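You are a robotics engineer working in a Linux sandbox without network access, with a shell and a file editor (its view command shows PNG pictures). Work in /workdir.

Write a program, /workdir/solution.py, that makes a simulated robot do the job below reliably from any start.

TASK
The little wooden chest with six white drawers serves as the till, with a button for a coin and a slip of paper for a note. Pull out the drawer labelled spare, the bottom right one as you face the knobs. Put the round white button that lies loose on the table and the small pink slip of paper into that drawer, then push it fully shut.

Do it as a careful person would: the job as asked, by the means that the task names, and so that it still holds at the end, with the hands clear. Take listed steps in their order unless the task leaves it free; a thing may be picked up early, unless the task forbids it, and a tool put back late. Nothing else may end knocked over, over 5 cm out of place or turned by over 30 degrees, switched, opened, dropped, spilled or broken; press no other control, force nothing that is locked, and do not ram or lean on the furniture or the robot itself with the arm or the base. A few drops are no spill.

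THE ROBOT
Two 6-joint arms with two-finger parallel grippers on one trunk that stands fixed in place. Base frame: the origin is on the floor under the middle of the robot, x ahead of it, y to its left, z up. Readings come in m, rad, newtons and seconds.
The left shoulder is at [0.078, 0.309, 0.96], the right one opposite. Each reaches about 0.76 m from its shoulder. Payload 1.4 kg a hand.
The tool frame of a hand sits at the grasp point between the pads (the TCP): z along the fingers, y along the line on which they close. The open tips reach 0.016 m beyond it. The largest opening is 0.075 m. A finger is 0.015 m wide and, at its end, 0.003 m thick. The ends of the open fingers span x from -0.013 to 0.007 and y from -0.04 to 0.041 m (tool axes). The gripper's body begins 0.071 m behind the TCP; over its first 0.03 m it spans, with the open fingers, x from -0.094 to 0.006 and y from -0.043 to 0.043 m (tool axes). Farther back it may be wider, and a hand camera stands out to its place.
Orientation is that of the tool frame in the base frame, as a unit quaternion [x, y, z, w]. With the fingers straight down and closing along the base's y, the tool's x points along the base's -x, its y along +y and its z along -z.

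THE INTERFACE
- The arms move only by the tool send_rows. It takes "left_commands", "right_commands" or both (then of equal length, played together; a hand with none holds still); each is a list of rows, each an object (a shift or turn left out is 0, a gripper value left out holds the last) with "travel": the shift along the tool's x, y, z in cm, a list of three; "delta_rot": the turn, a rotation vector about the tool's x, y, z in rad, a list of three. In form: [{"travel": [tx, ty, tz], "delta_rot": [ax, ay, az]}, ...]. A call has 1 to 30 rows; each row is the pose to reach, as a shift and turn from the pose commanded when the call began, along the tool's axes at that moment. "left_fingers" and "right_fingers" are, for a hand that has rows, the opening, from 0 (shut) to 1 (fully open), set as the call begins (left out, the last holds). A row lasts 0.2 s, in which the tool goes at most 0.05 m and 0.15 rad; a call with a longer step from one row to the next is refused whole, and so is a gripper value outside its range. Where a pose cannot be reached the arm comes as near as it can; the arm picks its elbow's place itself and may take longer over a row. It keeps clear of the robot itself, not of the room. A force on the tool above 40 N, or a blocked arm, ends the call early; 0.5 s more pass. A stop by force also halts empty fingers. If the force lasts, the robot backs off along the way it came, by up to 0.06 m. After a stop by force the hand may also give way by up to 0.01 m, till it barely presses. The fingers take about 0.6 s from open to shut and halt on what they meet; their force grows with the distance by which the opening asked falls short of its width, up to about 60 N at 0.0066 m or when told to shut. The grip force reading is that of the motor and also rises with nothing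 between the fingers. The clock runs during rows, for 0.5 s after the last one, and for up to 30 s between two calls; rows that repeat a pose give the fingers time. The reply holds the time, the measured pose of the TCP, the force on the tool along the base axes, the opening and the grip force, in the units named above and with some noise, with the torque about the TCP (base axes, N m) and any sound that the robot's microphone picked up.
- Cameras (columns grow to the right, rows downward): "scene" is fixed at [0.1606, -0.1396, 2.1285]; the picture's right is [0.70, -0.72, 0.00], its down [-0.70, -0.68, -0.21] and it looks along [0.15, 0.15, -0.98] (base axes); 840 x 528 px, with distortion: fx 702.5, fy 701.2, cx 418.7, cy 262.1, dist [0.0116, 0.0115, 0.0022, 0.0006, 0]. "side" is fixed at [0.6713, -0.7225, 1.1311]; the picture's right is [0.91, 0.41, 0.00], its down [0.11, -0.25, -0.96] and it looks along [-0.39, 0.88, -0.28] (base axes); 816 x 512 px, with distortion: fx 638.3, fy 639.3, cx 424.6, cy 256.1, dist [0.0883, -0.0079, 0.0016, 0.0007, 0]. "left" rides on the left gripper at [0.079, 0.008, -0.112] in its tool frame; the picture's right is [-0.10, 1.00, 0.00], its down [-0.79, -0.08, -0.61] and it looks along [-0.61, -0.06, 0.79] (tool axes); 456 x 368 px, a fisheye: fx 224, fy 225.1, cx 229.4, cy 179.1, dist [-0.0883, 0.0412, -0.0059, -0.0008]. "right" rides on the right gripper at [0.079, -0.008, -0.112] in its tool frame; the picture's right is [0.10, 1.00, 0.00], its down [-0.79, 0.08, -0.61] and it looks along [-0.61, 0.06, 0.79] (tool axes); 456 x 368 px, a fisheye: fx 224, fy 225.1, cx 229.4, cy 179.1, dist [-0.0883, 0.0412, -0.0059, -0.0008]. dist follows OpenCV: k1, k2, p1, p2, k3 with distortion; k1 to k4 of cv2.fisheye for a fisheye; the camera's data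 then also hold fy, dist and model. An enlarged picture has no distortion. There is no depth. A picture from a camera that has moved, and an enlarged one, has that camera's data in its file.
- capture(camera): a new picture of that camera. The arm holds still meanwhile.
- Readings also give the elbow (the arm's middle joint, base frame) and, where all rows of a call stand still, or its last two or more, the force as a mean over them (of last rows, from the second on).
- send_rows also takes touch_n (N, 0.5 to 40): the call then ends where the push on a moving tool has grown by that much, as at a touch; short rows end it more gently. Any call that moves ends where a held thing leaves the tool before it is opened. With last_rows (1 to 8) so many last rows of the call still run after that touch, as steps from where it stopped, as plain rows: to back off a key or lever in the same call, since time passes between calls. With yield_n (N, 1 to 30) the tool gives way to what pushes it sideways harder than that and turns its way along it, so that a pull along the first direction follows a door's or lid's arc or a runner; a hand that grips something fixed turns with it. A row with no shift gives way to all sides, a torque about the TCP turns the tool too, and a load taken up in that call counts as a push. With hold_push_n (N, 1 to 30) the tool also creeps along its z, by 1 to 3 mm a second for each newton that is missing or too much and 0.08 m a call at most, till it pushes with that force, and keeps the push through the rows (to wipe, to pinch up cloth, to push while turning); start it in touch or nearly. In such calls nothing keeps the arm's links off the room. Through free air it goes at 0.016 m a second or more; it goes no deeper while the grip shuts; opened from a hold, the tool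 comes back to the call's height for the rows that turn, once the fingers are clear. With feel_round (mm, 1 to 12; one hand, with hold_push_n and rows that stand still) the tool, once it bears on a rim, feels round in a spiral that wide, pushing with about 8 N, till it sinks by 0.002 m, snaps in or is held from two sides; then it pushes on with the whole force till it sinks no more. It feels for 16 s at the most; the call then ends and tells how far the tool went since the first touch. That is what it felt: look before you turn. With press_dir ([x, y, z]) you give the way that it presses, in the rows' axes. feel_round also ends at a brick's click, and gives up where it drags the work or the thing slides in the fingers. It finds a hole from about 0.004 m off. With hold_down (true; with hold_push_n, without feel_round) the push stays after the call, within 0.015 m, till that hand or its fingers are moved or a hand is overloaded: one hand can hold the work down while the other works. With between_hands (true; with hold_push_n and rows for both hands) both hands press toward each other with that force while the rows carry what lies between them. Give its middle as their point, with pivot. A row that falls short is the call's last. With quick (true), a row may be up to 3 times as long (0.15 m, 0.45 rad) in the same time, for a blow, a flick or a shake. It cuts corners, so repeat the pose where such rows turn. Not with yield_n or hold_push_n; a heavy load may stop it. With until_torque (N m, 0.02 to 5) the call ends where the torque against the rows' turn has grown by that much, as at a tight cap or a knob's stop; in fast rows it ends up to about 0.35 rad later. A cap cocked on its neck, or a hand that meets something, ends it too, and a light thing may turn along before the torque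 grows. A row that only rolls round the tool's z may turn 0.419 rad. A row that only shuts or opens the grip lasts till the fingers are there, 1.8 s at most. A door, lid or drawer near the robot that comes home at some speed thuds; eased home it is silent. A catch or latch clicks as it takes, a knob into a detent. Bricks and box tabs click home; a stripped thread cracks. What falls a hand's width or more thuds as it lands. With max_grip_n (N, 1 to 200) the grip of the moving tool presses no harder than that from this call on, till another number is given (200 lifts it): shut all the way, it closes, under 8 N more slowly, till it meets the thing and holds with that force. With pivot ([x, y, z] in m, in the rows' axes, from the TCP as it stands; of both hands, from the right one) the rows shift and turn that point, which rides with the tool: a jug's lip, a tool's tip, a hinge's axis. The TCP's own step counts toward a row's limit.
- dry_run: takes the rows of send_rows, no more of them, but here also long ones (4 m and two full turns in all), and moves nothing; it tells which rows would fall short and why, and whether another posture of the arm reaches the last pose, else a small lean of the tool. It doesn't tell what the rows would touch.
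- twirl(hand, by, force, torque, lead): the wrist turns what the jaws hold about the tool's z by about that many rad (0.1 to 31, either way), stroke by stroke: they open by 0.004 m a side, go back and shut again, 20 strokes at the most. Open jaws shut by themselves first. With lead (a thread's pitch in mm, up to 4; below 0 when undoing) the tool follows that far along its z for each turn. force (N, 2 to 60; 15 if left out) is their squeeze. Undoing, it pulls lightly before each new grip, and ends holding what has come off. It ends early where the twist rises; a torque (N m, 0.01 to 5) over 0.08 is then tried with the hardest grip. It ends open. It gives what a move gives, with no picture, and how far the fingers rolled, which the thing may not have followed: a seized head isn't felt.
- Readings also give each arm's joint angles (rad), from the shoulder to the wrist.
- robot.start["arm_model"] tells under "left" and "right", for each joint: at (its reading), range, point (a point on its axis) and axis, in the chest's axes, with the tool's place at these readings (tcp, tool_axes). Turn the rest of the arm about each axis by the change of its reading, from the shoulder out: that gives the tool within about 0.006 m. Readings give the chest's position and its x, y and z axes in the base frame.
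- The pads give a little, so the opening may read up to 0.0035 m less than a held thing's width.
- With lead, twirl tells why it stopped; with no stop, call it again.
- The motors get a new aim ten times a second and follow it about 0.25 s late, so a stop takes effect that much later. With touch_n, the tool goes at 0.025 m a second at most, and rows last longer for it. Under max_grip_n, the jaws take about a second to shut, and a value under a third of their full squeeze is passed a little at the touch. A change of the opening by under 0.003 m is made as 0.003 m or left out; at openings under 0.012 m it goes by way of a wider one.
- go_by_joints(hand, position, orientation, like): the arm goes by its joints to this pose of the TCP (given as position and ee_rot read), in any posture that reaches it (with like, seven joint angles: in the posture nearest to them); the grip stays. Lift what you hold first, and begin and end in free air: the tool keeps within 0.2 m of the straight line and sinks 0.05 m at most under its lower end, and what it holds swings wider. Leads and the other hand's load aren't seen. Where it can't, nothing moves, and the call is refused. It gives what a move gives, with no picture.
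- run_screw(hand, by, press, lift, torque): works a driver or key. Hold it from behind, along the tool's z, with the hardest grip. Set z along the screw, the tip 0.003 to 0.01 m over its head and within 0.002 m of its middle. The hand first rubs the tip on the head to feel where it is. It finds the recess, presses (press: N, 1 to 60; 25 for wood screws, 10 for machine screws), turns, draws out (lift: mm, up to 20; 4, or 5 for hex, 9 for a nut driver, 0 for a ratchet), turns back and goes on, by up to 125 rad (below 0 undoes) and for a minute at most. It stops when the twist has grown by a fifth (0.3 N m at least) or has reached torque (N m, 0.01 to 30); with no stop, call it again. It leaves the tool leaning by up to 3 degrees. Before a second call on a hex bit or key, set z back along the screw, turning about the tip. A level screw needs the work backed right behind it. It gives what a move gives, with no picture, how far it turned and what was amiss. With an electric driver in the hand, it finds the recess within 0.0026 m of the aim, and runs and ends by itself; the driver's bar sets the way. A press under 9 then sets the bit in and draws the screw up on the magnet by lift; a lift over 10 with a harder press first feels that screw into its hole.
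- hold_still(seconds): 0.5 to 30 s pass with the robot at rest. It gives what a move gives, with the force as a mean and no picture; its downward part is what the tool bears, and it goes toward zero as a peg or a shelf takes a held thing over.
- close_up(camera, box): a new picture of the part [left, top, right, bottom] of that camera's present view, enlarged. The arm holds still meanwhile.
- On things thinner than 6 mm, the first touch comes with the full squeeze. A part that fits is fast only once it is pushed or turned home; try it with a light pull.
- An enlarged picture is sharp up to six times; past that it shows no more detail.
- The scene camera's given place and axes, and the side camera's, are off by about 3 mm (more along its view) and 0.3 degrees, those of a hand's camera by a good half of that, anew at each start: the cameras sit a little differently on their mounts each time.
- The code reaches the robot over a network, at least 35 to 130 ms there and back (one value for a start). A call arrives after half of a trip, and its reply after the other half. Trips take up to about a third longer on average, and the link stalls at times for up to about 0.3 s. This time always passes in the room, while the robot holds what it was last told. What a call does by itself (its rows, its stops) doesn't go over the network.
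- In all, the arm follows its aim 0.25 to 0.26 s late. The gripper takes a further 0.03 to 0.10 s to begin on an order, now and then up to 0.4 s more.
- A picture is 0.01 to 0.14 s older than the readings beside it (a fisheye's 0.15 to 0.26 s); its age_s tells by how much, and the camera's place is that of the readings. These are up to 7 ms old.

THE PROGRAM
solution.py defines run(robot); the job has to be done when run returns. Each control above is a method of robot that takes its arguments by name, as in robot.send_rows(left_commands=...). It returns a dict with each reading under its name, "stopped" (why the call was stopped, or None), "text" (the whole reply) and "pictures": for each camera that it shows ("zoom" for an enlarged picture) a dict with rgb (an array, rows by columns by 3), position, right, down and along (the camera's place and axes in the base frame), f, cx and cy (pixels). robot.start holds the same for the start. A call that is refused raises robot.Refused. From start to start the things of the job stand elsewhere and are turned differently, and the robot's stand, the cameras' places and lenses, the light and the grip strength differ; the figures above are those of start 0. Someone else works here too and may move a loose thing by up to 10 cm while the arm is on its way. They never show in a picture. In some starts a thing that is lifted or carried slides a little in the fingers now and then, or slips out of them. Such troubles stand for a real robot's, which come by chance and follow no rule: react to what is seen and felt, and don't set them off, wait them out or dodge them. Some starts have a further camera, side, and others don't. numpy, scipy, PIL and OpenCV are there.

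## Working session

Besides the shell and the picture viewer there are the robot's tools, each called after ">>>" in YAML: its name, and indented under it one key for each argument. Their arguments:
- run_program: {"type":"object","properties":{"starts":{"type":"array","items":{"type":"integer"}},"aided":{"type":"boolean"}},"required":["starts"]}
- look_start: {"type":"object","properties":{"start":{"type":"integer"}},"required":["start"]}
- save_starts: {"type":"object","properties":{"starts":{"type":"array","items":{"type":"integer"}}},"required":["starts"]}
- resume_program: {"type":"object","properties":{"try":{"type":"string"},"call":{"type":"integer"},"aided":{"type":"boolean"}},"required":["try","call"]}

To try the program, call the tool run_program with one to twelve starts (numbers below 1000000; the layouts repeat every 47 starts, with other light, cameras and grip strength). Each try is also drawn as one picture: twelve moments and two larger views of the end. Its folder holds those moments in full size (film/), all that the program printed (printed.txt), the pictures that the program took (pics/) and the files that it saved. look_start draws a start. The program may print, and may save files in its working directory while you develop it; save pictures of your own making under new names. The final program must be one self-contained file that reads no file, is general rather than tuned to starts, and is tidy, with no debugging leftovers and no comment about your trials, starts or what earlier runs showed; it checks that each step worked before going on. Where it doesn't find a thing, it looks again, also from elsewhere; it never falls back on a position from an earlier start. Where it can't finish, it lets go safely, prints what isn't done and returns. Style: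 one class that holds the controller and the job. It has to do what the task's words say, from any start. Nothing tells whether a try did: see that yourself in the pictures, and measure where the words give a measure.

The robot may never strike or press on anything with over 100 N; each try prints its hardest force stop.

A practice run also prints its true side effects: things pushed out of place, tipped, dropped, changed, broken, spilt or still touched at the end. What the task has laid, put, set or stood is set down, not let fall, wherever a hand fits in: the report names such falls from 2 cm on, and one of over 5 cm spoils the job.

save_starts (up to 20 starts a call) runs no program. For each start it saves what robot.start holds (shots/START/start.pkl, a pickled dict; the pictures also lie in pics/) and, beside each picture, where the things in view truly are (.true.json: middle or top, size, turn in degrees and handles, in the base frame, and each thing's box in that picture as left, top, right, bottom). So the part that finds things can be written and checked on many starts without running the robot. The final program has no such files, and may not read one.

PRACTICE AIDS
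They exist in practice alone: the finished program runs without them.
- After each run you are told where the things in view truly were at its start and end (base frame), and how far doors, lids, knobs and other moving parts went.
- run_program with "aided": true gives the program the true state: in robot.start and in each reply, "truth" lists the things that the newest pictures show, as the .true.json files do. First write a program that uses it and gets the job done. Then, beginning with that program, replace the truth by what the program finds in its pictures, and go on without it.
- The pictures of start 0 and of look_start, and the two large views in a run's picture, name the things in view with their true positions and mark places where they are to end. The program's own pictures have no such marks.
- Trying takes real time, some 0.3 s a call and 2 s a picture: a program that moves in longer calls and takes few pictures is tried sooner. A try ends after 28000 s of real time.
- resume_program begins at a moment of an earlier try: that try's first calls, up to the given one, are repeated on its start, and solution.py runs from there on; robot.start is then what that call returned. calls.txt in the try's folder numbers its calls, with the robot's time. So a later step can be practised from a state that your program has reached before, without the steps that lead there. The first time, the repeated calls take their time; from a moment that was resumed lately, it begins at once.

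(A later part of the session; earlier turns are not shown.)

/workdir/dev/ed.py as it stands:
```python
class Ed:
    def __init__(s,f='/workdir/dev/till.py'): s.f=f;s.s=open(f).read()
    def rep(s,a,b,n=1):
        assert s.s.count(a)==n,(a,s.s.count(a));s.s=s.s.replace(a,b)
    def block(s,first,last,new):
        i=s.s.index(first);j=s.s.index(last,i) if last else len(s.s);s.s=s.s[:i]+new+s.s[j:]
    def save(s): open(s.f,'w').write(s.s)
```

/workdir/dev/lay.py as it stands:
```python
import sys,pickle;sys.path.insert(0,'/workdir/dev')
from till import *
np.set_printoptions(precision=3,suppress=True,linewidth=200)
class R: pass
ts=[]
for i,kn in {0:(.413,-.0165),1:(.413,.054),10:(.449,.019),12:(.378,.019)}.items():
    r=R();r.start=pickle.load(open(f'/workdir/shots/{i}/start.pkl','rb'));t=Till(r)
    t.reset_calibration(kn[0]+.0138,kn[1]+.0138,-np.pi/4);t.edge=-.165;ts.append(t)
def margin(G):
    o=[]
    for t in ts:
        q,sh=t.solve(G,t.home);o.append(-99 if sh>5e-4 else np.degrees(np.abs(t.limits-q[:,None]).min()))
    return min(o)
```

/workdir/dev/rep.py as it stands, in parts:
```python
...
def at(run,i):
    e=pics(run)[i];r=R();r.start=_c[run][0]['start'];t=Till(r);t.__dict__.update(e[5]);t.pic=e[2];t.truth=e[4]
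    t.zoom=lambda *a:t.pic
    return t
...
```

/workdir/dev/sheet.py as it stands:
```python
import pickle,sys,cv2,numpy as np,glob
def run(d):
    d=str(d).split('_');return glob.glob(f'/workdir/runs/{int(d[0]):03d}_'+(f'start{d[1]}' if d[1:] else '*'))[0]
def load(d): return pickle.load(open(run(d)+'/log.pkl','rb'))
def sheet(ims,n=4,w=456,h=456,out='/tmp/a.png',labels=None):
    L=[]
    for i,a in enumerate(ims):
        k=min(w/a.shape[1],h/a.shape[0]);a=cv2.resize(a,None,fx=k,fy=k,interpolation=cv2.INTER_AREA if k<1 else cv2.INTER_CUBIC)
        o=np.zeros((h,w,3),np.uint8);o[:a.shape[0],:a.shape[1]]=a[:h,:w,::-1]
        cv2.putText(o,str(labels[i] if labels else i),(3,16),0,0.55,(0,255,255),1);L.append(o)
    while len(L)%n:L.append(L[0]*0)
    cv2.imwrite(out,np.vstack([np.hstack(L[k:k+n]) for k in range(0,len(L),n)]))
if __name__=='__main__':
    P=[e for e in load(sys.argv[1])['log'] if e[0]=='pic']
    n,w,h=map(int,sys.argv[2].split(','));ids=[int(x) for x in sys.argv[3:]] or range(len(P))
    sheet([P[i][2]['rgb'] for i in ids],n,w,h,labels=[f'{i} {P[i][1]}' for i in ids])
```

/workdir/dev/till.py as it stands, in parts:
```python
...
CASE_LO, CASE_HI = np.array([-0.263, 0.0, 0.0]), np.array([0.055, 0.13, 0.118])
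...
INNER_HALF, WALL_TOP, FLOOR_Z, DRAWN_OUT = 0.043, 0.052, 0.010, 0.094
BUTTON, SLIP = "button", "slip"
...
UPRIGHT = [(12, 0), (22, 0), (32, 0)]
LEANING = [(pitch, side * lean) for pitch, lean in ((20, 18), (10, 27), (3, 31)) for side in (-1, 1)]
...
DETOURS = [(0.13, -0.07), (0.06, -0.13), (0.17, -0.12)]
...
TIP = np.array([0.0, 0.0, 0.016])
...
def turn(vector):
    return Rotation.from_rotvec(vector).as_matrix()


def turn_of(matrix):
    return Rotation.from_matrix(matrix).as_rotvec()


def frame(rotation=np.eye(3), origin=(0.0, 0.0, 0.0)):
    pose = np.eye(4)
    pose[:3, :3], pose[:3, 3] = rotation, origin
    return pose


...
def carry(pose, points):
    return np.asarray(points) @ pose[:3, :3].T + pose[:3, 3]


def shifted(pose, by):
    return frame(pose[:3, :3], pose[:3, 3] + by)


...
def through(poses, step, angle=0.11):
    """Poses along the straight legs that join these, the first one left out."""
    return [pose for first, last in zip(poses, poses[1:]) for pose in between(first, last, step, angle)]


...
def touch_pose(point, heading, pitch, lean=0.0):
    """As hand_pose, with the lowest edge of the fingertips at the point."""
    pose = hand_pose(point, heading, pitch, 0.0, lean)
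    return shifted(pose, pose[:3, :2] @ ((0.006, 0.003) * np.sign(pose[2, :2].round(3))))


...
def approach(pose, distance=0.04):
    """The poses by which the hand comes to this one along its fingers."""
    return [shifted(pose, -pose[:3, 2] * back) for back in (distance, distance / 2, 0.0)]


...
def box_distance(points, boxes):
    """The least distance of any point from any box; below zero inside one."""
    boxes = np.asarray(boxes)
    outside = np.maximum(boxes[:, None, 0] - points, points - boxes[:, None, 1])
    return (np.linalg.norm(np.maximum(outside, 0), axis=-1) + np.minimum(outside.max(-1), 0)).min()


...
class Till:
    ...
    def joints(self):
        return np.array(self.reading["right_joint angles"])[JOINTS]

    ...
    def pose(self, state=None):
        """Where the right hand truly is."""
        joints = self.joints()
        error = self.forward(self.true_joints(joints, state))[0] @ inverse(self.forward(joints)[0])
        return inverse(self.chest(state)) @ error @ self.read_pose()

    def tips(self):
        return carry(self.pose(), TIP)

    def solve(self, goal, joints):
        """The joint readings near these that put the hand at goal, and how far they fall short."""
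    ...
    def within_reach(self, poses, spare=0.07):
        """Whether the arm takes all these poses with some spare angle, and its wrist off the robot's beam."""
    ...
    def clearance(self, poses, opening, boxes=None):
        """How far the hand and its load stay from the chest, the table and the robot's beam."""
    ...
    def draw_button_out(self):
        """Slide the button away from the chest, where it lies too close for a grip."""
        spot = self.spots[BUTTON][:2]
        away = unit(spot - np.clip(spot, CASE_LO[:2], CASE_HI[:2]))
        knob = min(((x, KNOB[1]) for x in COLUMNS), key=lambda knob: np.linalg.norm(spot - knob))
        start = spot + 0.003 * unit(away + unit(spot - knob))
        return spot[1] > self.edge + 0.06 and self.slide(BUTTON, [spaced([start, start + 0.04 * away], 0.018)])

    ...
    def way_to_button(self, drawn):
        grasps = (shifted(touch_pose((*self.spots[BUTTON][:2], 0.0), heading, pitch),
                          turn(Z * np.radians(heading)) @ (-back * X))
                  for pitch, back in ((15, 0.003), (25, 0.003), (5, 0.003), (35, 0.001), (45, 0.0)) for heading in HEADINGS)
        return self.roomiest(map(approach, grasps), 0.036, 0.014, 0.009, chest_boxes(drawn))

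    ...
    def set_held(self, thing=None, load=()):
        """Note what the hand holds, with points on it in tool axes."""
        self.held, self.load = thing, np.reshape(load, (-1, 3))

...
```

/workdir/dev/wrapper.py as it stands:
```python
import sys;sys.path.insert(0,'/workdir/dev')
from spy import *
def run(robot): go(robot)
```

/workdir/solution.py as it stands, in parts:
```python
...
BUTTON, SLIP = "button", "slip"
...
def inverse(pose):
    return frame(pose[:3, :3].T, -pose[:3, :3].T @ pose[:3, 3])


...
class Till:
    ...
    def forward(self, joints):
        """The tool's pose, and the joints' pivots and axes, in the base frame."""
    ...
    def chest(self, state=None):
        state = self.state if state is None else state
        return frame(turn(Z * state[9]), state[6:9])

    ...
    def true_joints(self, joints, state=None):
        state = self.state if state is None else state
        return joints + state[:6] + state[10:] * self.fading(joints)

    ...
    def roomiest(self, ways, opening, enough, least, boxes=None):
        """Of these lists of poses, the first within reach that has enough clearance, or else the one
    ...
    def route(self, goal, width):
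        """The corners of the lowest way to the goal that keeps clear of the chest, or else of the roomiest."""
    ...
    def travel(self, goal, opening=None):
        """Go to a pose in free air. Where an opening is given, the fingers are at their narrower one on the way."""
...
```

```bash
cd /workdir; grep -n "" runs/017_start87/trace.txt | grep -v -e match_chest -e flat | sed -n 14,50p | cut -c1-190; cat dev/rep.py; cat dev/moves.py
```

```text
23:  look_at button [ 34. -32.   0.] -> [ 32.6 -31.6   0. ] [24/12 t24 tip [ 74.4 -87.7 145.7] h104 p15 w75.0]  TRUE b[ 32.5 -30.8   2. ] s[-132.9  -80.3    1. ] d0 
28:  look_at slip [-132.   -80.  1832.6] -> [-134.4  -79.6 1832.6] [28/15 t27 tip [ 74.6 -87.7 145.8] h104 p15 w75.0]  TRUE b[ 32.5 -30.8   2. ] s[-132.9  -80.3    1. ] d0 
29:  > take_button
30:   > slide button L1
31:    travel A 0 -> None [29/15 t33 tip [ 47.5 -35.9  54.7] h135 p27 w0.0]  
35:    look_at button [ 32.6 -31.6   0. ] -> [ 33.6 -31.2   0. ] [32/17 t34 tip [ 47.1 -34.1  54.1] h135 p27 w0.0]  TRUE b[ 32.5 -30.8   2. ] s[-132.9  -80.3    1. ] d0 
36:    settle A -> None [36/17 t37 tip [ 31.8 -35.   11.4] h140 p27 w0.0]  
37:    relax [ 0.  0. 12.] -> None [43/17 t46 tip [ 27.7 -73.6  15.2] h140 p27 w0.0]  
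38:    travel A -> None [44/17 t47 tip [ 42.4 -84.8  62.6] h141 p26 w0.0]  
42:    look_at button [ 32.6 -72.4  -0.5] -> [ 31.2 -68.    0. ] [47/19 t48 tip [ 42.3 -84.7  62.6] h141 p26 w0.0]  TRUE b[ 30.4 -66.9   2. ] s[-132.9  -80.3    1. ] d0 
43:   slide button L1 -> True [47/19 t48 tip [ 42.3 -84.7  62.6] h141 p26 w0.0]  cpu1
44:  take_button -> True [47/19 t48 tip [ 42.3 -84.7  62.6] h141 p26 w0.0]  cpu2
45:  > take_button
46: grip 0.012 -> None [48/19 t50 tip [ 42.1 -84.5  62.8] h141 p26 w12.0]  
47:  grip 0.075 -> None [51/19 t56 tip [119.  -87.4 178.4] h124 p27 w74.7]  
48: travel A 0.075 -> None [51/19 t56 tip [119.  -87.4 178.4] h124 p27 w74.7]  
49: > find_chest
50:  travel A 0.075 -> None [53/20 t61 tip [  2.  -96.6 186. ] h90 p20 w74.7]  
52:  travel A 0.075 -> None [56/21 t65 tip [120.1 -93.8 173.5] h124 p25 w74.7]  
54: find_chest -> None [58/22 t66 tip [118.6 -94.4 175.1] h124 p25 w74.7]  cpu5
55: travel A 0.075 -> None [59/22 t68 tip [ 81.6 -89.3  90.2] h125 p30 w74.7]  
57: measure_drawer -> -0.0005 [62/24 t69 tip [ 84.1 -89.7  90.7] h125 p29 w74.7]  TRUE b[ 30.4 -66.9   2. ] s[-132.9  -80.3    1. ] d0 
58: > find_edge
59:  travel A 0.075 -> None [63/24 t71 tip [116.4 -87.2 111.2] h139 p13 w74.7]  
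61:  travel A 0.075 -> None [67/26 t74 tip [ 61.2 -84.5 134.2] h134 p14 w74.7]  
63: find_edge -> None [70/28 t75 tip [ 60.9 -84.4 133.3] h134 p14 w74.7]  cpu1
64: > lay_out
65:  travel A 0.075 -> None [71/28 t78 tip [ 76.4 -86.9 146.2] h103 p14 w74.7]  
70:  look_at button [ 32. -68.   0.] -> [ 30.4 -67.4   0. ] [75/31 t79 tip [ 75.1 -86.  146.9] h104 p15 w74.7]  TRUE b[ 30.4 -66.9   2. ] s[-132.9  -80.3    1. ] d0 
75:  look_at slip [-134.   -80.  1832.6] -> [-135.   -79.4 1832.6] [79/34 t81 tip [ 75.3 -86.1 146.9] h104 p15 w74.7]  TRUE b[ 30.4 -66.9   2. ] s[-132.9  -80.3    1. ] d0 
76:  > take_button
77:   travel A 0.036 -> None [80/34 t87 tip [ 35.9 -59.2  50.9] h12 p6 w35.5]  
81:   look_at button [ 30.4 -67.4   0. ] -> [ 29. -66.   0.] [83/36 t88 tip [ 36.3 -57.5  50.8] h13 p6 w35.5]  TRUE b[ 30.4 -66.9   2. ] s[-132.9  -80.3    1. ] d0 
82:   settle A -> None [87/36 t92 tip [ 31.6 -67.2   6.5] h-10 p5 w35.5]  
83:   grip 0 -> None [89/36 t96 tip [ 31.  -65.4   1.2] h-6 p5 w20.7]  
84:   relax [-3.4  0.6 39.8] -> None [90/36 t98 tip [ 26.5 -68.4  33.4] h-18 p5 w20.7]  
85:  take_button -> True [90/36 t98 tip [ 26.5 -68.4  33.4] h-18 p5 w20.7]  cpu1
"""replay helpers: t=at(run,i) gives a Till in the state of picture i"""
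import sys;sys.path.insert(0,'/workdir/dev')
from till import *
import till
from sheet import load,sheet
np.set_printoptions(precision=3,suppress=True,linewidth=200)
class R: pass
_c={}
def pics(run):
    if run not in _c:
        _c.clear();D=load(run);_c[run]=D,[e for e in D['log'] if e[0]=='pic']
    return _c[run][1]
def at(run,i):
    e=pics(run)[i];r=R();r.start=_c[run][0]['start'];t=Till(r);t.__dict__.update(e[5]);t.pic=e[2];t.truth=e[4]
    t.zoom=lambda *a:t.pic
    return t
def show(view):
    v=np.nan_to_num(np.exp(view)-12);v=v/max(1,np.percentile(v,99.5));return (255*np.clip(v,0,1)**.7).astype(np.uint8)[::-1].copy()
import sys;sys.path.insert(0,'/workdir/dev')
from rep import *
np.set_printoptions(precision=1,suppress=True,linewidth=200)
run=sys.argv[1];D=load(run);t=None;n=0;k=-1;t0,t1=map(float,sys.argv[2:4])
for e in D['log']:
    if e[0]=='pic': k+=1;continue
    if not t0<=e[3]['time_s']<=t1 or 'right_commands' not in e[2]: prev=e[3];continue
    t=at(run,min(k+1,len(pics(run))-1));t.reading=prev;A=t.pose();a=t.tips();t.reading=prev=e[3]
    row=e[2]['right_commands'][-1];d=carry(A@frame(turn(row['delta_rot']),np.array(row['travel'])/100),TIP)-a
    print(e[3]['time_s'],e[1].split('/')[-1],len(e[2]['right_commands']),'cmd',1000*d,'tip',1000*t.tips(),'F',t.chest()[:3,:3].T@e[3]['right_ft_force'],e[3]['right_grip_width'],e[3]['stopped'] or '')
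```

```bash
cd /workdir/dev; cat > /tmp/r.py <<'E'
import sys;sys.path.insert(0,'/workdir/dev')
from rep import *
np.set_printoptions(precision=1,suppress=True,linewidth=200)
t=at('17_87',18);t.spots[BUTTON]=np.array([.0312,-.068,0]);t.set_held()
def hp(P): z=P[:3,2];return 'h%.0fp%.0f'%(np.degrees(np.arctan2(z[1],z[0])),np.degrees(np.arccos(-z[2])))
w=t.way_to_button(0.);print(hp(w[2]),1000*t.clearance(w,.036),1000*t.tips(),hp(t.pose()))
print(np.degrees(t.limits).T,np.degrees(t.home),np.degrees(t.joints()),np.degrees(t.solve(w[0],t.home)[0]))
start=t.pose();goal=w[0];width=0.
halfway = turn(turn_of(goal[:3, :3] @ start[:3, :3].T) / 2) @ start[:3, :3]
for height, detour in itertools.product((0.0, 0.05, 0.08, 0.11, 0.14), (None, *DETOURS)):
    corners = [shifted(pose, Z * max(0.0, height - carry(pose,TIP)[2])) for pose in (start, goal)]
    if detour:
        level = max(carry(pose, TIP)[2] for pose in corners)
        corners.insert(1, frame(halfway, (*detour, level) - halfway @ TIP))
    poses = through([start, *corners, goal], 0.012)
    print(height,detour,'%.0f'%(1000*min(t.clearance([p],width) for p in poses)),t.within_reach(poses[2::3],0.0))
for pitch,back in ((15, 0.003), (25, 0.003), (5, 0.003), (35, 0.001), (45, 0.0)):
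    o=[]
    for h in range(-20,181,10):
        g=approach(shifted(touch_pose((*t.spots[BUTTON][:2], 0.0), h, pitch),turn(Z * np.radians(h)) @ (-back * X)))
        o.append('%3.0f%s'%(1000*t.clearance(g,.036),' ' if t.within_reach(g) else '*'))
    print(pitch,*o)
E
python3 /tmp/r.py
```

```text
h-10p5 16.80711201689456 [ 42.3 -84.7  62.6] h141p26
[[-148.  -88.    2.  -88.    2. -118.]
 [ 173.  118.  175.   88.  178.  118.]] [24.8  4.8 93.6 81.  89.4 24.7] [  27.2   19.7  116.    30.3   65.1 -107.7] [30.9 35.8 94.5 45.9 94.5 86.7]
0.0 None 21 False
0.0 (0.13, -0.07) 21 False
0.0 (0.06, -0.13) 21 False
0.0 (0.17, -0.12) 21 False
0.05 None 21 False
0.05 (0.13, -0.07) 21 False
0.05 (0.06, -0.13) 21 False
0.05 (0.17, -0.12) 21 False
0.08 None 21 False
0.08 (0.13, -0.07) 21 False
0.08 (0.06, -0.13) 21 False
0.08 (0.17, -0.12) 21 False
0.11 None 21 False
0.11 (0.13, -0.07) 21 False
0.11 (0.06, -0.13) 21 False
0.11 (0.17, -0.12) 21 False
0.14 None 21 False
0.14 (0.13, -0.07) 21 False
0.14 (0.06, -0.13) 21 False
0.14 (0.17, -0.12) 21 False
15  10    4   -2    3    4   -1   -8  -15  -19  -18  -18  -13  -15  -18  -19  -18  -18  -14   -6   -6   -2 
25  -5   -7   -1    2    5    1   -6   -6   -6   -6   -2    5    1   -2   -6   -6   -6   -5    1   -0    1 
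5  17   17   13    5    4   -1   -8  -13  -25  -33  -33  -30  -30  -30  -32  -33  -31  -22  -11   -6   -1 
35  -5*  -6   -1    2    6    6    5    5    7   11   15   19   20   12    7    5    5    6    8   11    6*
45 -13*  -5*  -2    2    7    8   10   14   19   24   25   25   25   25   25   17   17   16   16   17   17*
```

```bash
cd /workdir/dev; ls -d ../runs/*start21 ../runs/*start68 ../runs/*start46 2>/dev/null; for r in ../runs/*start21; do grep -e '> ' -e 'grip 0 ' -e settle $r/trace.txt | head -9 | cut -c1-120; done; cat > /tmp/r.py <<'E'
import sys;sys.path.insert(0,'/workdir/dev')
from lay import *
t=ts[2];t.edge=-.16
for b in ((.095,.075),):
  t.spots[BUTTON]=np.r_[b,0]
  print('   ',*['%4d'%h for h in range(-20,201,10)])
  for op in (.036,.03):
   for pitch,back in ((15, 0.003), (25, 0.003), (35, 0.001), (45, 0.0),(55,0)):
    o=[]
    for h in range(-20,201,10):
        g=approach(shifted(touch_pose((*b, 0.0), h, pitch),turn(Z * np.radians(h)) @ (-back * X)))
        o.append('%3.0f%s'%(1000*t.clearance(g,op),' ' if t.within_reach(g) else '*'))
    print('%3d'%pitch,*o)
  for pitch,lean in UPRIGHT+LEANING+[(24,24),(24,-24),(-10,27),(-10,-27),(-20,18),(-20,-18),(-30,0)]:
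    o=[]
    for h in range(-20,201,10):
        g=approach(touch_pose((b[0]+.003,b[1], 0.004), h, pitch,lean));g2=g+[shifted(g[2],.04*X)]
        o.append('%3.0f%s'%(1000*t.clearance(g,0),' ' if t.within_reach(g2) else '+' if t.within_reach(g) else '*'))
    print('%3d'%pitch,*o,lean)
E
python3 /tmp/r.py
```

```text
../runs/013_start21
../runs/014_start46
../runs/015_start46
 > find_chest
  travel A 0.075 -> None [2/1 t5 tip [   2.5 -101.7  195.6] h89 p21 w75.1]  
  travel A 0.075 -> None [4/2 t8 tip [116.8 -88.1 168. ] h124 p24 w75.1]  
  travel A 0.075 -> None [6/3 t10 tip [ 84.  -89.8  83.6] h127 p30 w75.1]  
 find_chest -> None [7/4 t10 tip [ 86.4 -92.3  84.7] h127 p29 w75.1]  cpu4
 > find_edge
  travel A 0.075 -> None [8/4 t12 tip [116.4 -85.2 115.8] h136 p13 w75.1]  
  travel A 0.075 -> None [11/6 t13 tip [ 60.4 -87.2 133.5] h134 p14 w75.1]  
 find_edge -> None [13/8 t13 tip [ 60.9 -88.2 132.3] h135 p14 w75.1]  cpu1
     -20  -10    0   10   20   30   40   50   60   70   80   90  100  110  120  130  140  150  160  170  180  190  200
 15 -25* -25* -25* -25* -25* -25* -13* -13* -13* -13* -10*  -5* -12* -17* -24* -32* -33* -33* -32* -30* -30* -30* -32*
 25 -30* -46* -46* -46* -40* -23* -22* -22* -21* -19* -13*  -5* -12* -18* -19* -22* -22* -20* -18* -18* -14* -18* -18*
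 35 -31* -50* -57* -57* -39* -31* -32  -31  -29  -24  -16   -5   -9  -10  -12* -12* -10* -10* -10*  -5*   2*  -5* -10*
 45 -43* -49* -57* -54* -41* -43  -43  -42  -35  -26  -16   -5   -5   -5   -5   -5   -3*   1*   7*  13*  17*  13*   7*
 55 -56* -53* -59* -52* -53  -57  -55  -45  -35  -26  -16   -9   -9   -9   -9   -9   -9*  -9*  -9*  -9*  -9*  -9*  -9*
 15 -25* -25* -25* -25* -25* -25* -12* -13* -13* -11*  -8*  -3*  -9* -16* -23* -29* -32* -32* -31* -30* -30* -30* -31*
 25 -30* -46* -46* -46* -40* -23* -22* -21* -20* -17* -11*  -3*  -9* -16* -18* -19* -20* -19* -18* -18* -14* -18* -18*
 35 -31* -50* -57* -57* -39* -31* -31  -30  -29  -23  -13   -3   -6  -10  -10* -10* -10* -10*  -9*  -4*   2*  -4*  -9*
 45 -43* -49* -57* -54* -43* -43  -43  -42  -35  -23  -14   -3   -3   -4   -4   -3   -1*   3*   8*  14*  17*  14*   8*
 55 -56* -53* -59* -52* -53  -56  -55  -43  -34  -25  -15   -9   -9   -9   -9   -9   -9*  -9*  -9*  -9*  -9*  -9*  -9*
 12 -15* -15* -15* -15* -15* -15* -15*  -5*  -6*  -5*  -3*   0*  -8* -13* -13* -20* -25* -30* -30* -30* -30* -30* -30* 0
 22 -33* -35* -35* -35* -35* -23* -14* -14* -14* -11*  -6*   0*  -5*  -6* -10* -16* -18* -18* -18* -18* -18* -18* -18* 0
 32 -31* -52* -58* -58* -38* -22* -22* -22+ -22  -17   -9   -0+  -1+  -1*  -1*  -5*  -7*  -8*  -8*  -5*  -2*  -5*  -8* 0
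 20 -11* -28* -28* -36* -36* -36* -26* -30* -30* -30* -30* -27* -28* -28* -27+ -31+ -31+ -31+ -31+ -30* -23* -17* -16* -18
 20 -41* -41+ -37+ -33+ -22+  -5+   7*  10*  12*  16*  20*  25*  27*  19*  13*   2*  -6* -13* -16* -17* -23* -24* -31* 18
 10   4* -12* -12* -23* -23* -23* -23* -23* -30* -37* -37* -37* -37* -44* -43* -43  -47  -51  -51  -40  -38  -31* -29* -27
 10 -31  -31  -19  -19   -7+   6*  15*  26*  30*  30*  30*  30*  30*  27*  15*   3*  -2* -10* -20* -29* -29* -35* -40* 27
  3  12*  -2*  -4* -11* -17* -17* -17* -17* -23* -32* -42* -42* -42* -43* -51* -55* -55  -57  -56  -52  -46  -39+ -37* -31
  3 -25  -22  -12  -12    0+  11*  20*  28*  28*  28*  28*  28*  28*  28*  19*   8*  -1* -10* -18* -29* -39* -39* -52* 31
 24 -53  -53  -43  -35  -15   -2    8   13   17+  22*  28*  29*  29*  29*  26*  16*   6*  -1*  -7* -13* -16* -22* -23* 24
 24  -4* -25* -36* -45* -47* -45* -30* -39* -40* -40* -40* -35* -36  -34  -33  -33  -33  -33  -33  -26  -18+ -13*  -7* -24
-10  -3   -3   -3+   9*   9*  11*  24*  24*  24*  24*  24*  24*  24*  17*   5*  -4* -14* -22* -28* -41* -49* -54* -58* 27
-10  18*  16*   9*   4*   4*   4*   4*  -5* -14* -25* -33* -36* -38* -41* -44* -47* -55* -58* -58  -58  -58  -52  -44* -27
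-20  18*  18*  18*  19*  20*  20*  20*  20*  20*  20*  20*  20*  12*   1*  -8* -17* -23* -34* -44* -52* -55* -58* -58* 18
-20  20*  20*  20*  20*  20*  20*  17*   6*  -4* -12* -18* -26* -26* -32* -37* -42* -47* -54* -59* -58* -59  -55  -55* -18
-30  12*  12*  12*  12*  12*  12*  12*  12*  12*  12*   7*   0*  -8* -15* -23* -31* -37* -47* -55* -58* -59* -59* -58* 0
```

```bash
cd /workdir/dev; grep -e 'slide b' -e 'grip 0 ' -e settle -e 'look_at b' ../runs/013_start21/trace.txt | head -8 | cut -c1-170; python3 - <<'E'
from ed import Ed
e=Ed()
e.rep("((20, 18), (10, 27), (3, 31))","((20, 18), (10, 27), (3, 31), (24, 24))")
e.save()
E
cat > cover.py <<'E'
# offline: which button places have a grasp (.), a grasp with the drawer shut (g), a drag (d; digit = mm if tight) or nothing (X)
import sys,time;sys.path.insert(0,'/workdir/dev')
from lay import *
class Stop(Exception): pass
t=ts[int(sys.argv[1])];t.edge=-.16
xs=np.arange(-.10,.34,.02)
for y in np.arange(.13,-.155,-.02):
    o=''
    for x in xs:
        if box_distance(np.array([[x,y,.002]]),[(CASE_LO,CASE_HI)])<.012: o+='#';continue
        t.spots[BUTTON]=np.array([x,y,0]);t.drawn=0.;t.set_held()
        if t.way_to_button(DRAWN_OUT) is not None: o+='.'
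        elif t.way_to_button(0.) is not None: o+='g'
        else:
            def co(th,way,op): raise Stop(t.clearance(way,0.))
            t.come_over=co
            try: t.draw_button_out();o+='X'
            except Stop as s: o+='d' if s.args[0]>.007 else '%d'%(1000*s.args[0])
    print('%5.0f'%(1000*y),' '.join(o),flush=True)
E
(timeout 550 python3 cover.py 2 > /tmp/c2.txt &  timeout 550 python3 cover.py 3 > /tmp/c3.txt; wait); paste /tmp/c2.txt /tmp/c3.txt
```

```text
  look_at button [96. 74.  0.] -> [95.  74.6  0. ] [17/11 t16 tip [ 73.8 -86.5 144.8] h105 p15 w75.1]  TRUE b[95.5 74.5  2. ] s[-134.4  -80.3    1. ] d0 
  > slide button L8
   look_at button [95.  74.6  0. ] -> [96.4 85.   0. ] [25/16 t30 tip [102.4  51.7  29.5] h115 p33 w0.0]  TRUE b[95.5 74.5  2. ] s[-134.4  -80.3    1. ] d0 
  slide button L8 -> True [25/16 t30 tip [102.4  51.7  29.5] h115 p33 w0.0]  cpu7
  > slide button L8
   settle A -> None [31/17 t45 tip [99.1 85.8 13.8] h116 p44 w0.0]  
   look_at button [160.6 -33.9   0.2] -> [151.2 -37.7   0. ] [44/19 t60 tip [173.  -55.4  53.7] h116 p43 w0.0]  TRUE b[149.9 -37.9   2. ] s[-134.4  -80.3    1. ] d0 
  slide button L8 -> True [44/19 t60 tip [173.  -55.4  53.7] h116 p43 w0.0]  cpu11
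  130 # # # # # # # # # X X . . X X X X X X X X X X	  130 # # # # # # # # # X 5 . . . . . . . . . . . X
  110 # # # # # # # # # X X . . . . . X X X X X X X	  110 # # # # # # # # # 6 d . . . . . . . . . . . .
   90 # # # # # # # # # X X . . . . . . . X X X X X	   90 # # # # # # # # # d d . . . . . . . . . . . .
   70 # # # # # # # # # X d . . . . . . . . . X X X	   70 # # # # # # # # # d d . . . . . . . . . . . .
   50 # # # # # # # # # d d . . . . . . . . . . . X	   50 # # # # # # # # # d . . . . . . . . . . . . .
   30 # # # # # # # # # d d . . . . . . . . . . . .	   30 # # # # # # # # # d . . . . . . . . . . . . .
   10 # # # # # # # # # d . . . . . . . . . . . . .	   10 # # # # # # # # # d . . . . . . . . . . . . .
  -10 # # # # # # # # # d . . . . . . . . . . . . .	  -10 # # # # # # # # # d . . . . . . . . . . . . .
  -30 6 d d d d 6 d d d . . . . . . . . . . . . . .	  -30 X d d d d 6 d d d . . . . . . . . . . . . . .
  -50 . g g g g g g g g . . . . . . . . . . . . . .	  -50 g g g g g g g g g . . . . . . . . . . . . . .
  -70 . g g g g g g g g . . . . . . . . . . . . . .	  -70 g g g g g g g g g . . . . . . . . . . . . . .
  -90 . . g g g g g g g . . . . . . . . . . . . . .	  -90 . . g g g g g g g . . . . . . . . . . . . . .
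 -110 . . g g g g g g . . . . . . . . . . . . . . .	 -110 . g g g g g g g . . . . . . . . . . . . . . .
 -130 . . . . g . . . . . . . . . . . . . . . . . .	 -130 . . . g g g . . . . . . . . . . . . . . . . .
 -150 . . . . . . . . . . . . . . . . . . . . . . .	 -150 X . . . . . . . . . . . . . . . . . . . . . .
```

```bash
cd /workdir/dev; for r in 017_start105 017_start87 017_start84; do grep -A14 '> shut_drawer' ../runs/$r/trace.txt | grep -e '!' -e settle -e measure_d | cut -c1-150; done; t=$(grep -A14 '> shut_drawer' ../runs/017_start105/trace.txt | grep settle | head -1 | sed -E 's/.* t([0-9]+) tip.*/\1/'); python3 moves.py 17_105 $t $((t+22)); t=$(grep -A14 '> shut_drawer' ../runs/017_start87/trace.txt | grep settle | head -1 | sed -E 's/.* t([0-9]+) tip.*/\1/'); python3 moves.py 17_87 $t $((t+22))
```

```text
  settle A 0.002 -> None [235/49 t270 tip [  29.9 -121.4   30.1] h105 p62 w0.0]  
   ! 238 ['heard: thud']
  measure_drawer -> 0 [245/51 t288 tip [ 82.6 -94.7  91.3] h124 p31 w74.9]  TRUE b[-0.7 44.8 13. ] s[ 7.1 59.7 14. ] d-0 
  settle A 0.002 -> None [251/60 t292 tip [  29.9 -121.5   30. ] h105 p62 w0.0]  
   ! 254 ['heard: thud']
  measure_drawer -> 0 [261/62 t311 tip [ 81.1 -91.5  92.2] h125 p30 w74.9]  TRUE b[-1.4 47.  13. ] s[ 4.9 43.4 14. ] d0 
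  settle A 0.002 -> None [196/40 t231 tip [  30.4 -120.1   30.8] h105 p62 w0.0]  
  measure_drawer -> 0 [206/42 t250 tip [ 80.9 -93.1  93.2] h124 p30 w74.9]  TRUE b[ 0.7 43.4 13. ] s[ 6.4 51.9 14. ] d0 
272.5 shut_drawer 12 cmd [-0.  88.8  1.1] tip [ 29.6 -35.9  29.6] F [ 0.  -4.5  3.3] 0.0 
274.3 shut_drawer 6 cmd [ 1.5 16.4  0.6] tip [ 32.2 -19.1  29.1] F [-0.7 -4.2  3.3] 0.0 
278.6 shut_drawer 19 cmd [-1.1 12.5  0.9] tip [31.4 -7.7 29. ] F [-1.  -4.5  3.7] 0.0 
279.6 shut_drawer 2 cmd [-0.2  1.1  0.9] tip [30.4 -7.3 28.2] F [ 0.5 -2.5  2.3] 0.0 
281.1 shut_drawer 5 cmd [  0.8 -35.3  11.2] tip [ 29.4 -40.1  31.5] F [ 1.4  4.2 -3.8] 0.0 
285.5 travel 18 cmd [ 47.5 -52.7  59.4] tip [ 80.9 -93.2  90.2] F [-2.4 -4.1 -1.9] 0.0 
287.5 grip 3 cmd [0. 0. 0.] tip [ 81.5 -93.8  90. ] F [-0.5 -0.1 -0.4] 0.0749 
292.4 settle 1 cmd [-1.8 -6.1 -4.6] tip [  30.4 -122.4   29.3] F [-0.6  1.8 -0.4] 0.0 
295.3 shut_drawer 12 cmd [-0.5 89.8 -2.6] tip [ 29.4 -36.9  30. ] F [-0.3 -3.   2.9] 0.0 
297.1 shut_drawer 6 cmd [ 1.7 17.  -1.1] tip [ 30.7 -19.5  30.1] F [-0.2 -0.6  0.3] 0.0 
301.3 shut_drawer 18 cmd [ 0.5 12.6 -0.9] tip [31.9 -8.3 28.3] F [-0.7 -3.   1.8] 0.0 
302.5 shut_drawer 3 cmd [-0.5  1.4  1.2] tip [31.1 -8.2 26.4] F [-0.7 -3.7  2.8] 0.0 
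304.0 shut_drawer 5 cmd [  0.9 -34.3  14.7] tip [ 31.5 -39.7  34.2] F [ 1.1  2.8 -4.5] 0.0 
308.3 travel 18 cmd [ 51.6 -39.9  50.6] tip [ 80.1 -90.9  91.6] F [ 3.5  3.7 -0.6] 0.0 
310.0 grip 3 cmd [0. 0. 0.] tip [ 80.4 -90.8  91.8] F [ 2.1  2.6 -0.3] 0.0749 
```

```bash
cd /workdir/dev; python3 - <<'E'
from ed import Ed
e=Ed()
e.block("    def route(self","    def travel(",'''    def route(self, goal, width):
        """The corners of the lowest way to the goal that keeps clear of the chest, or else of the roomiest."""
        start = self.pose()
        ends = [(carry(pose, TIP), self.clearance([pose], width) - 0.002) for pose in (start, goal)]
        joints = (self.joints() + self.solve(goal, self.home)[0]) / 2
        halfway = (inverse(self.chest()) @ self.forward(self.true_joints(joints))[0])[:3, :3]
        middle = tuple((ends[0][0] + ends[1][0])[:2] / 2)
        routes = []
        for height, detour in itertools.product((0.0, 0.05, 0.08, 0.11, 0.14), (None, middle, *DETOURS)):
            corners = [shifted(pose, Z * max(0.0, height - tips[2])) for pose, (tips, _) in zip((start, goal), ends)]
            if detour:
                level = max(carry(pose, TIP)[2] for pose in corners)
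                corners.insert(1, frame(halfway, (*detour, level) - halfway @ TIP))
            poses = through([start, *corners, goal], 0.012)
            rooms = np.array([self.clearance([pose], width) for pose in poses])
            wanted = [min(0.018, *(room + 0.25 * np.linalg.norm(carry(pose, TIP) - tips) for tips, room in ends))
                      for pose in poses]
            if np.all(rooms > np.minimum(wanted, 0.004) - 0.002) and self.within_reach(poses[2::3], 0.0):
                routes.append((np.min(rooms - wanted), [*corners, goal]))
                if routes[-1][0] >= 0:
                    break
        if not routes:
            raise RuntimeError("the hand has no free way")
        return max(routes, key=lambda route: route[0])[1]

''')
e.rep("""        stances, enough = (UPRIGHT + [(42, 0)], 0.012) if thing == SLIP else (UPRIGHT + LEANING, 0.007)
""","""        stances, enough = (UPRIGHT + SLANTED, 0.012) if thing == SLIP else (UPRIGHT + LEANING + SLANTED, 0.007)
""")
e.rep("UPRIGHT = [(12, 0), (22, 0), (32, 0)]\n","UPRIGHT, SLANTED = [(12, 0), (22, 0), (32, 0)], [(42, 0)]\n")
e.save()
E
cat > /tmp/r.py <<'E'
import sys;sys.path.insert(0,'/workdir/dev')
from rep import *
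t=at('17_87',18);t.spots[BUTTON]=np.array([.0312,-.068,0]);t.set_held()
def hp(P): z=P[:3,2];return 'h%.0fp%.0f'%(np.degrees(np.arctan2(z[1],z[0])),np.degrees(np.arccos(-z[2])))
w=t.way_to_button(0.)
print([(hp(p),(1000*carry(p,TIP)).round()) for p in t.route(w[0],0.)])
E
python3 /tmp/r.py; cp wrapper.py ../solution.py
```

```text
[('h141p26', array([ 42., -85.,  63.])), ('h136p11', array([130., -70.,  63.])), ('h-10p5', array([ 31., -68.,  40.])), ('h-10p5', array([ 31., -68.,  40.]))]
```

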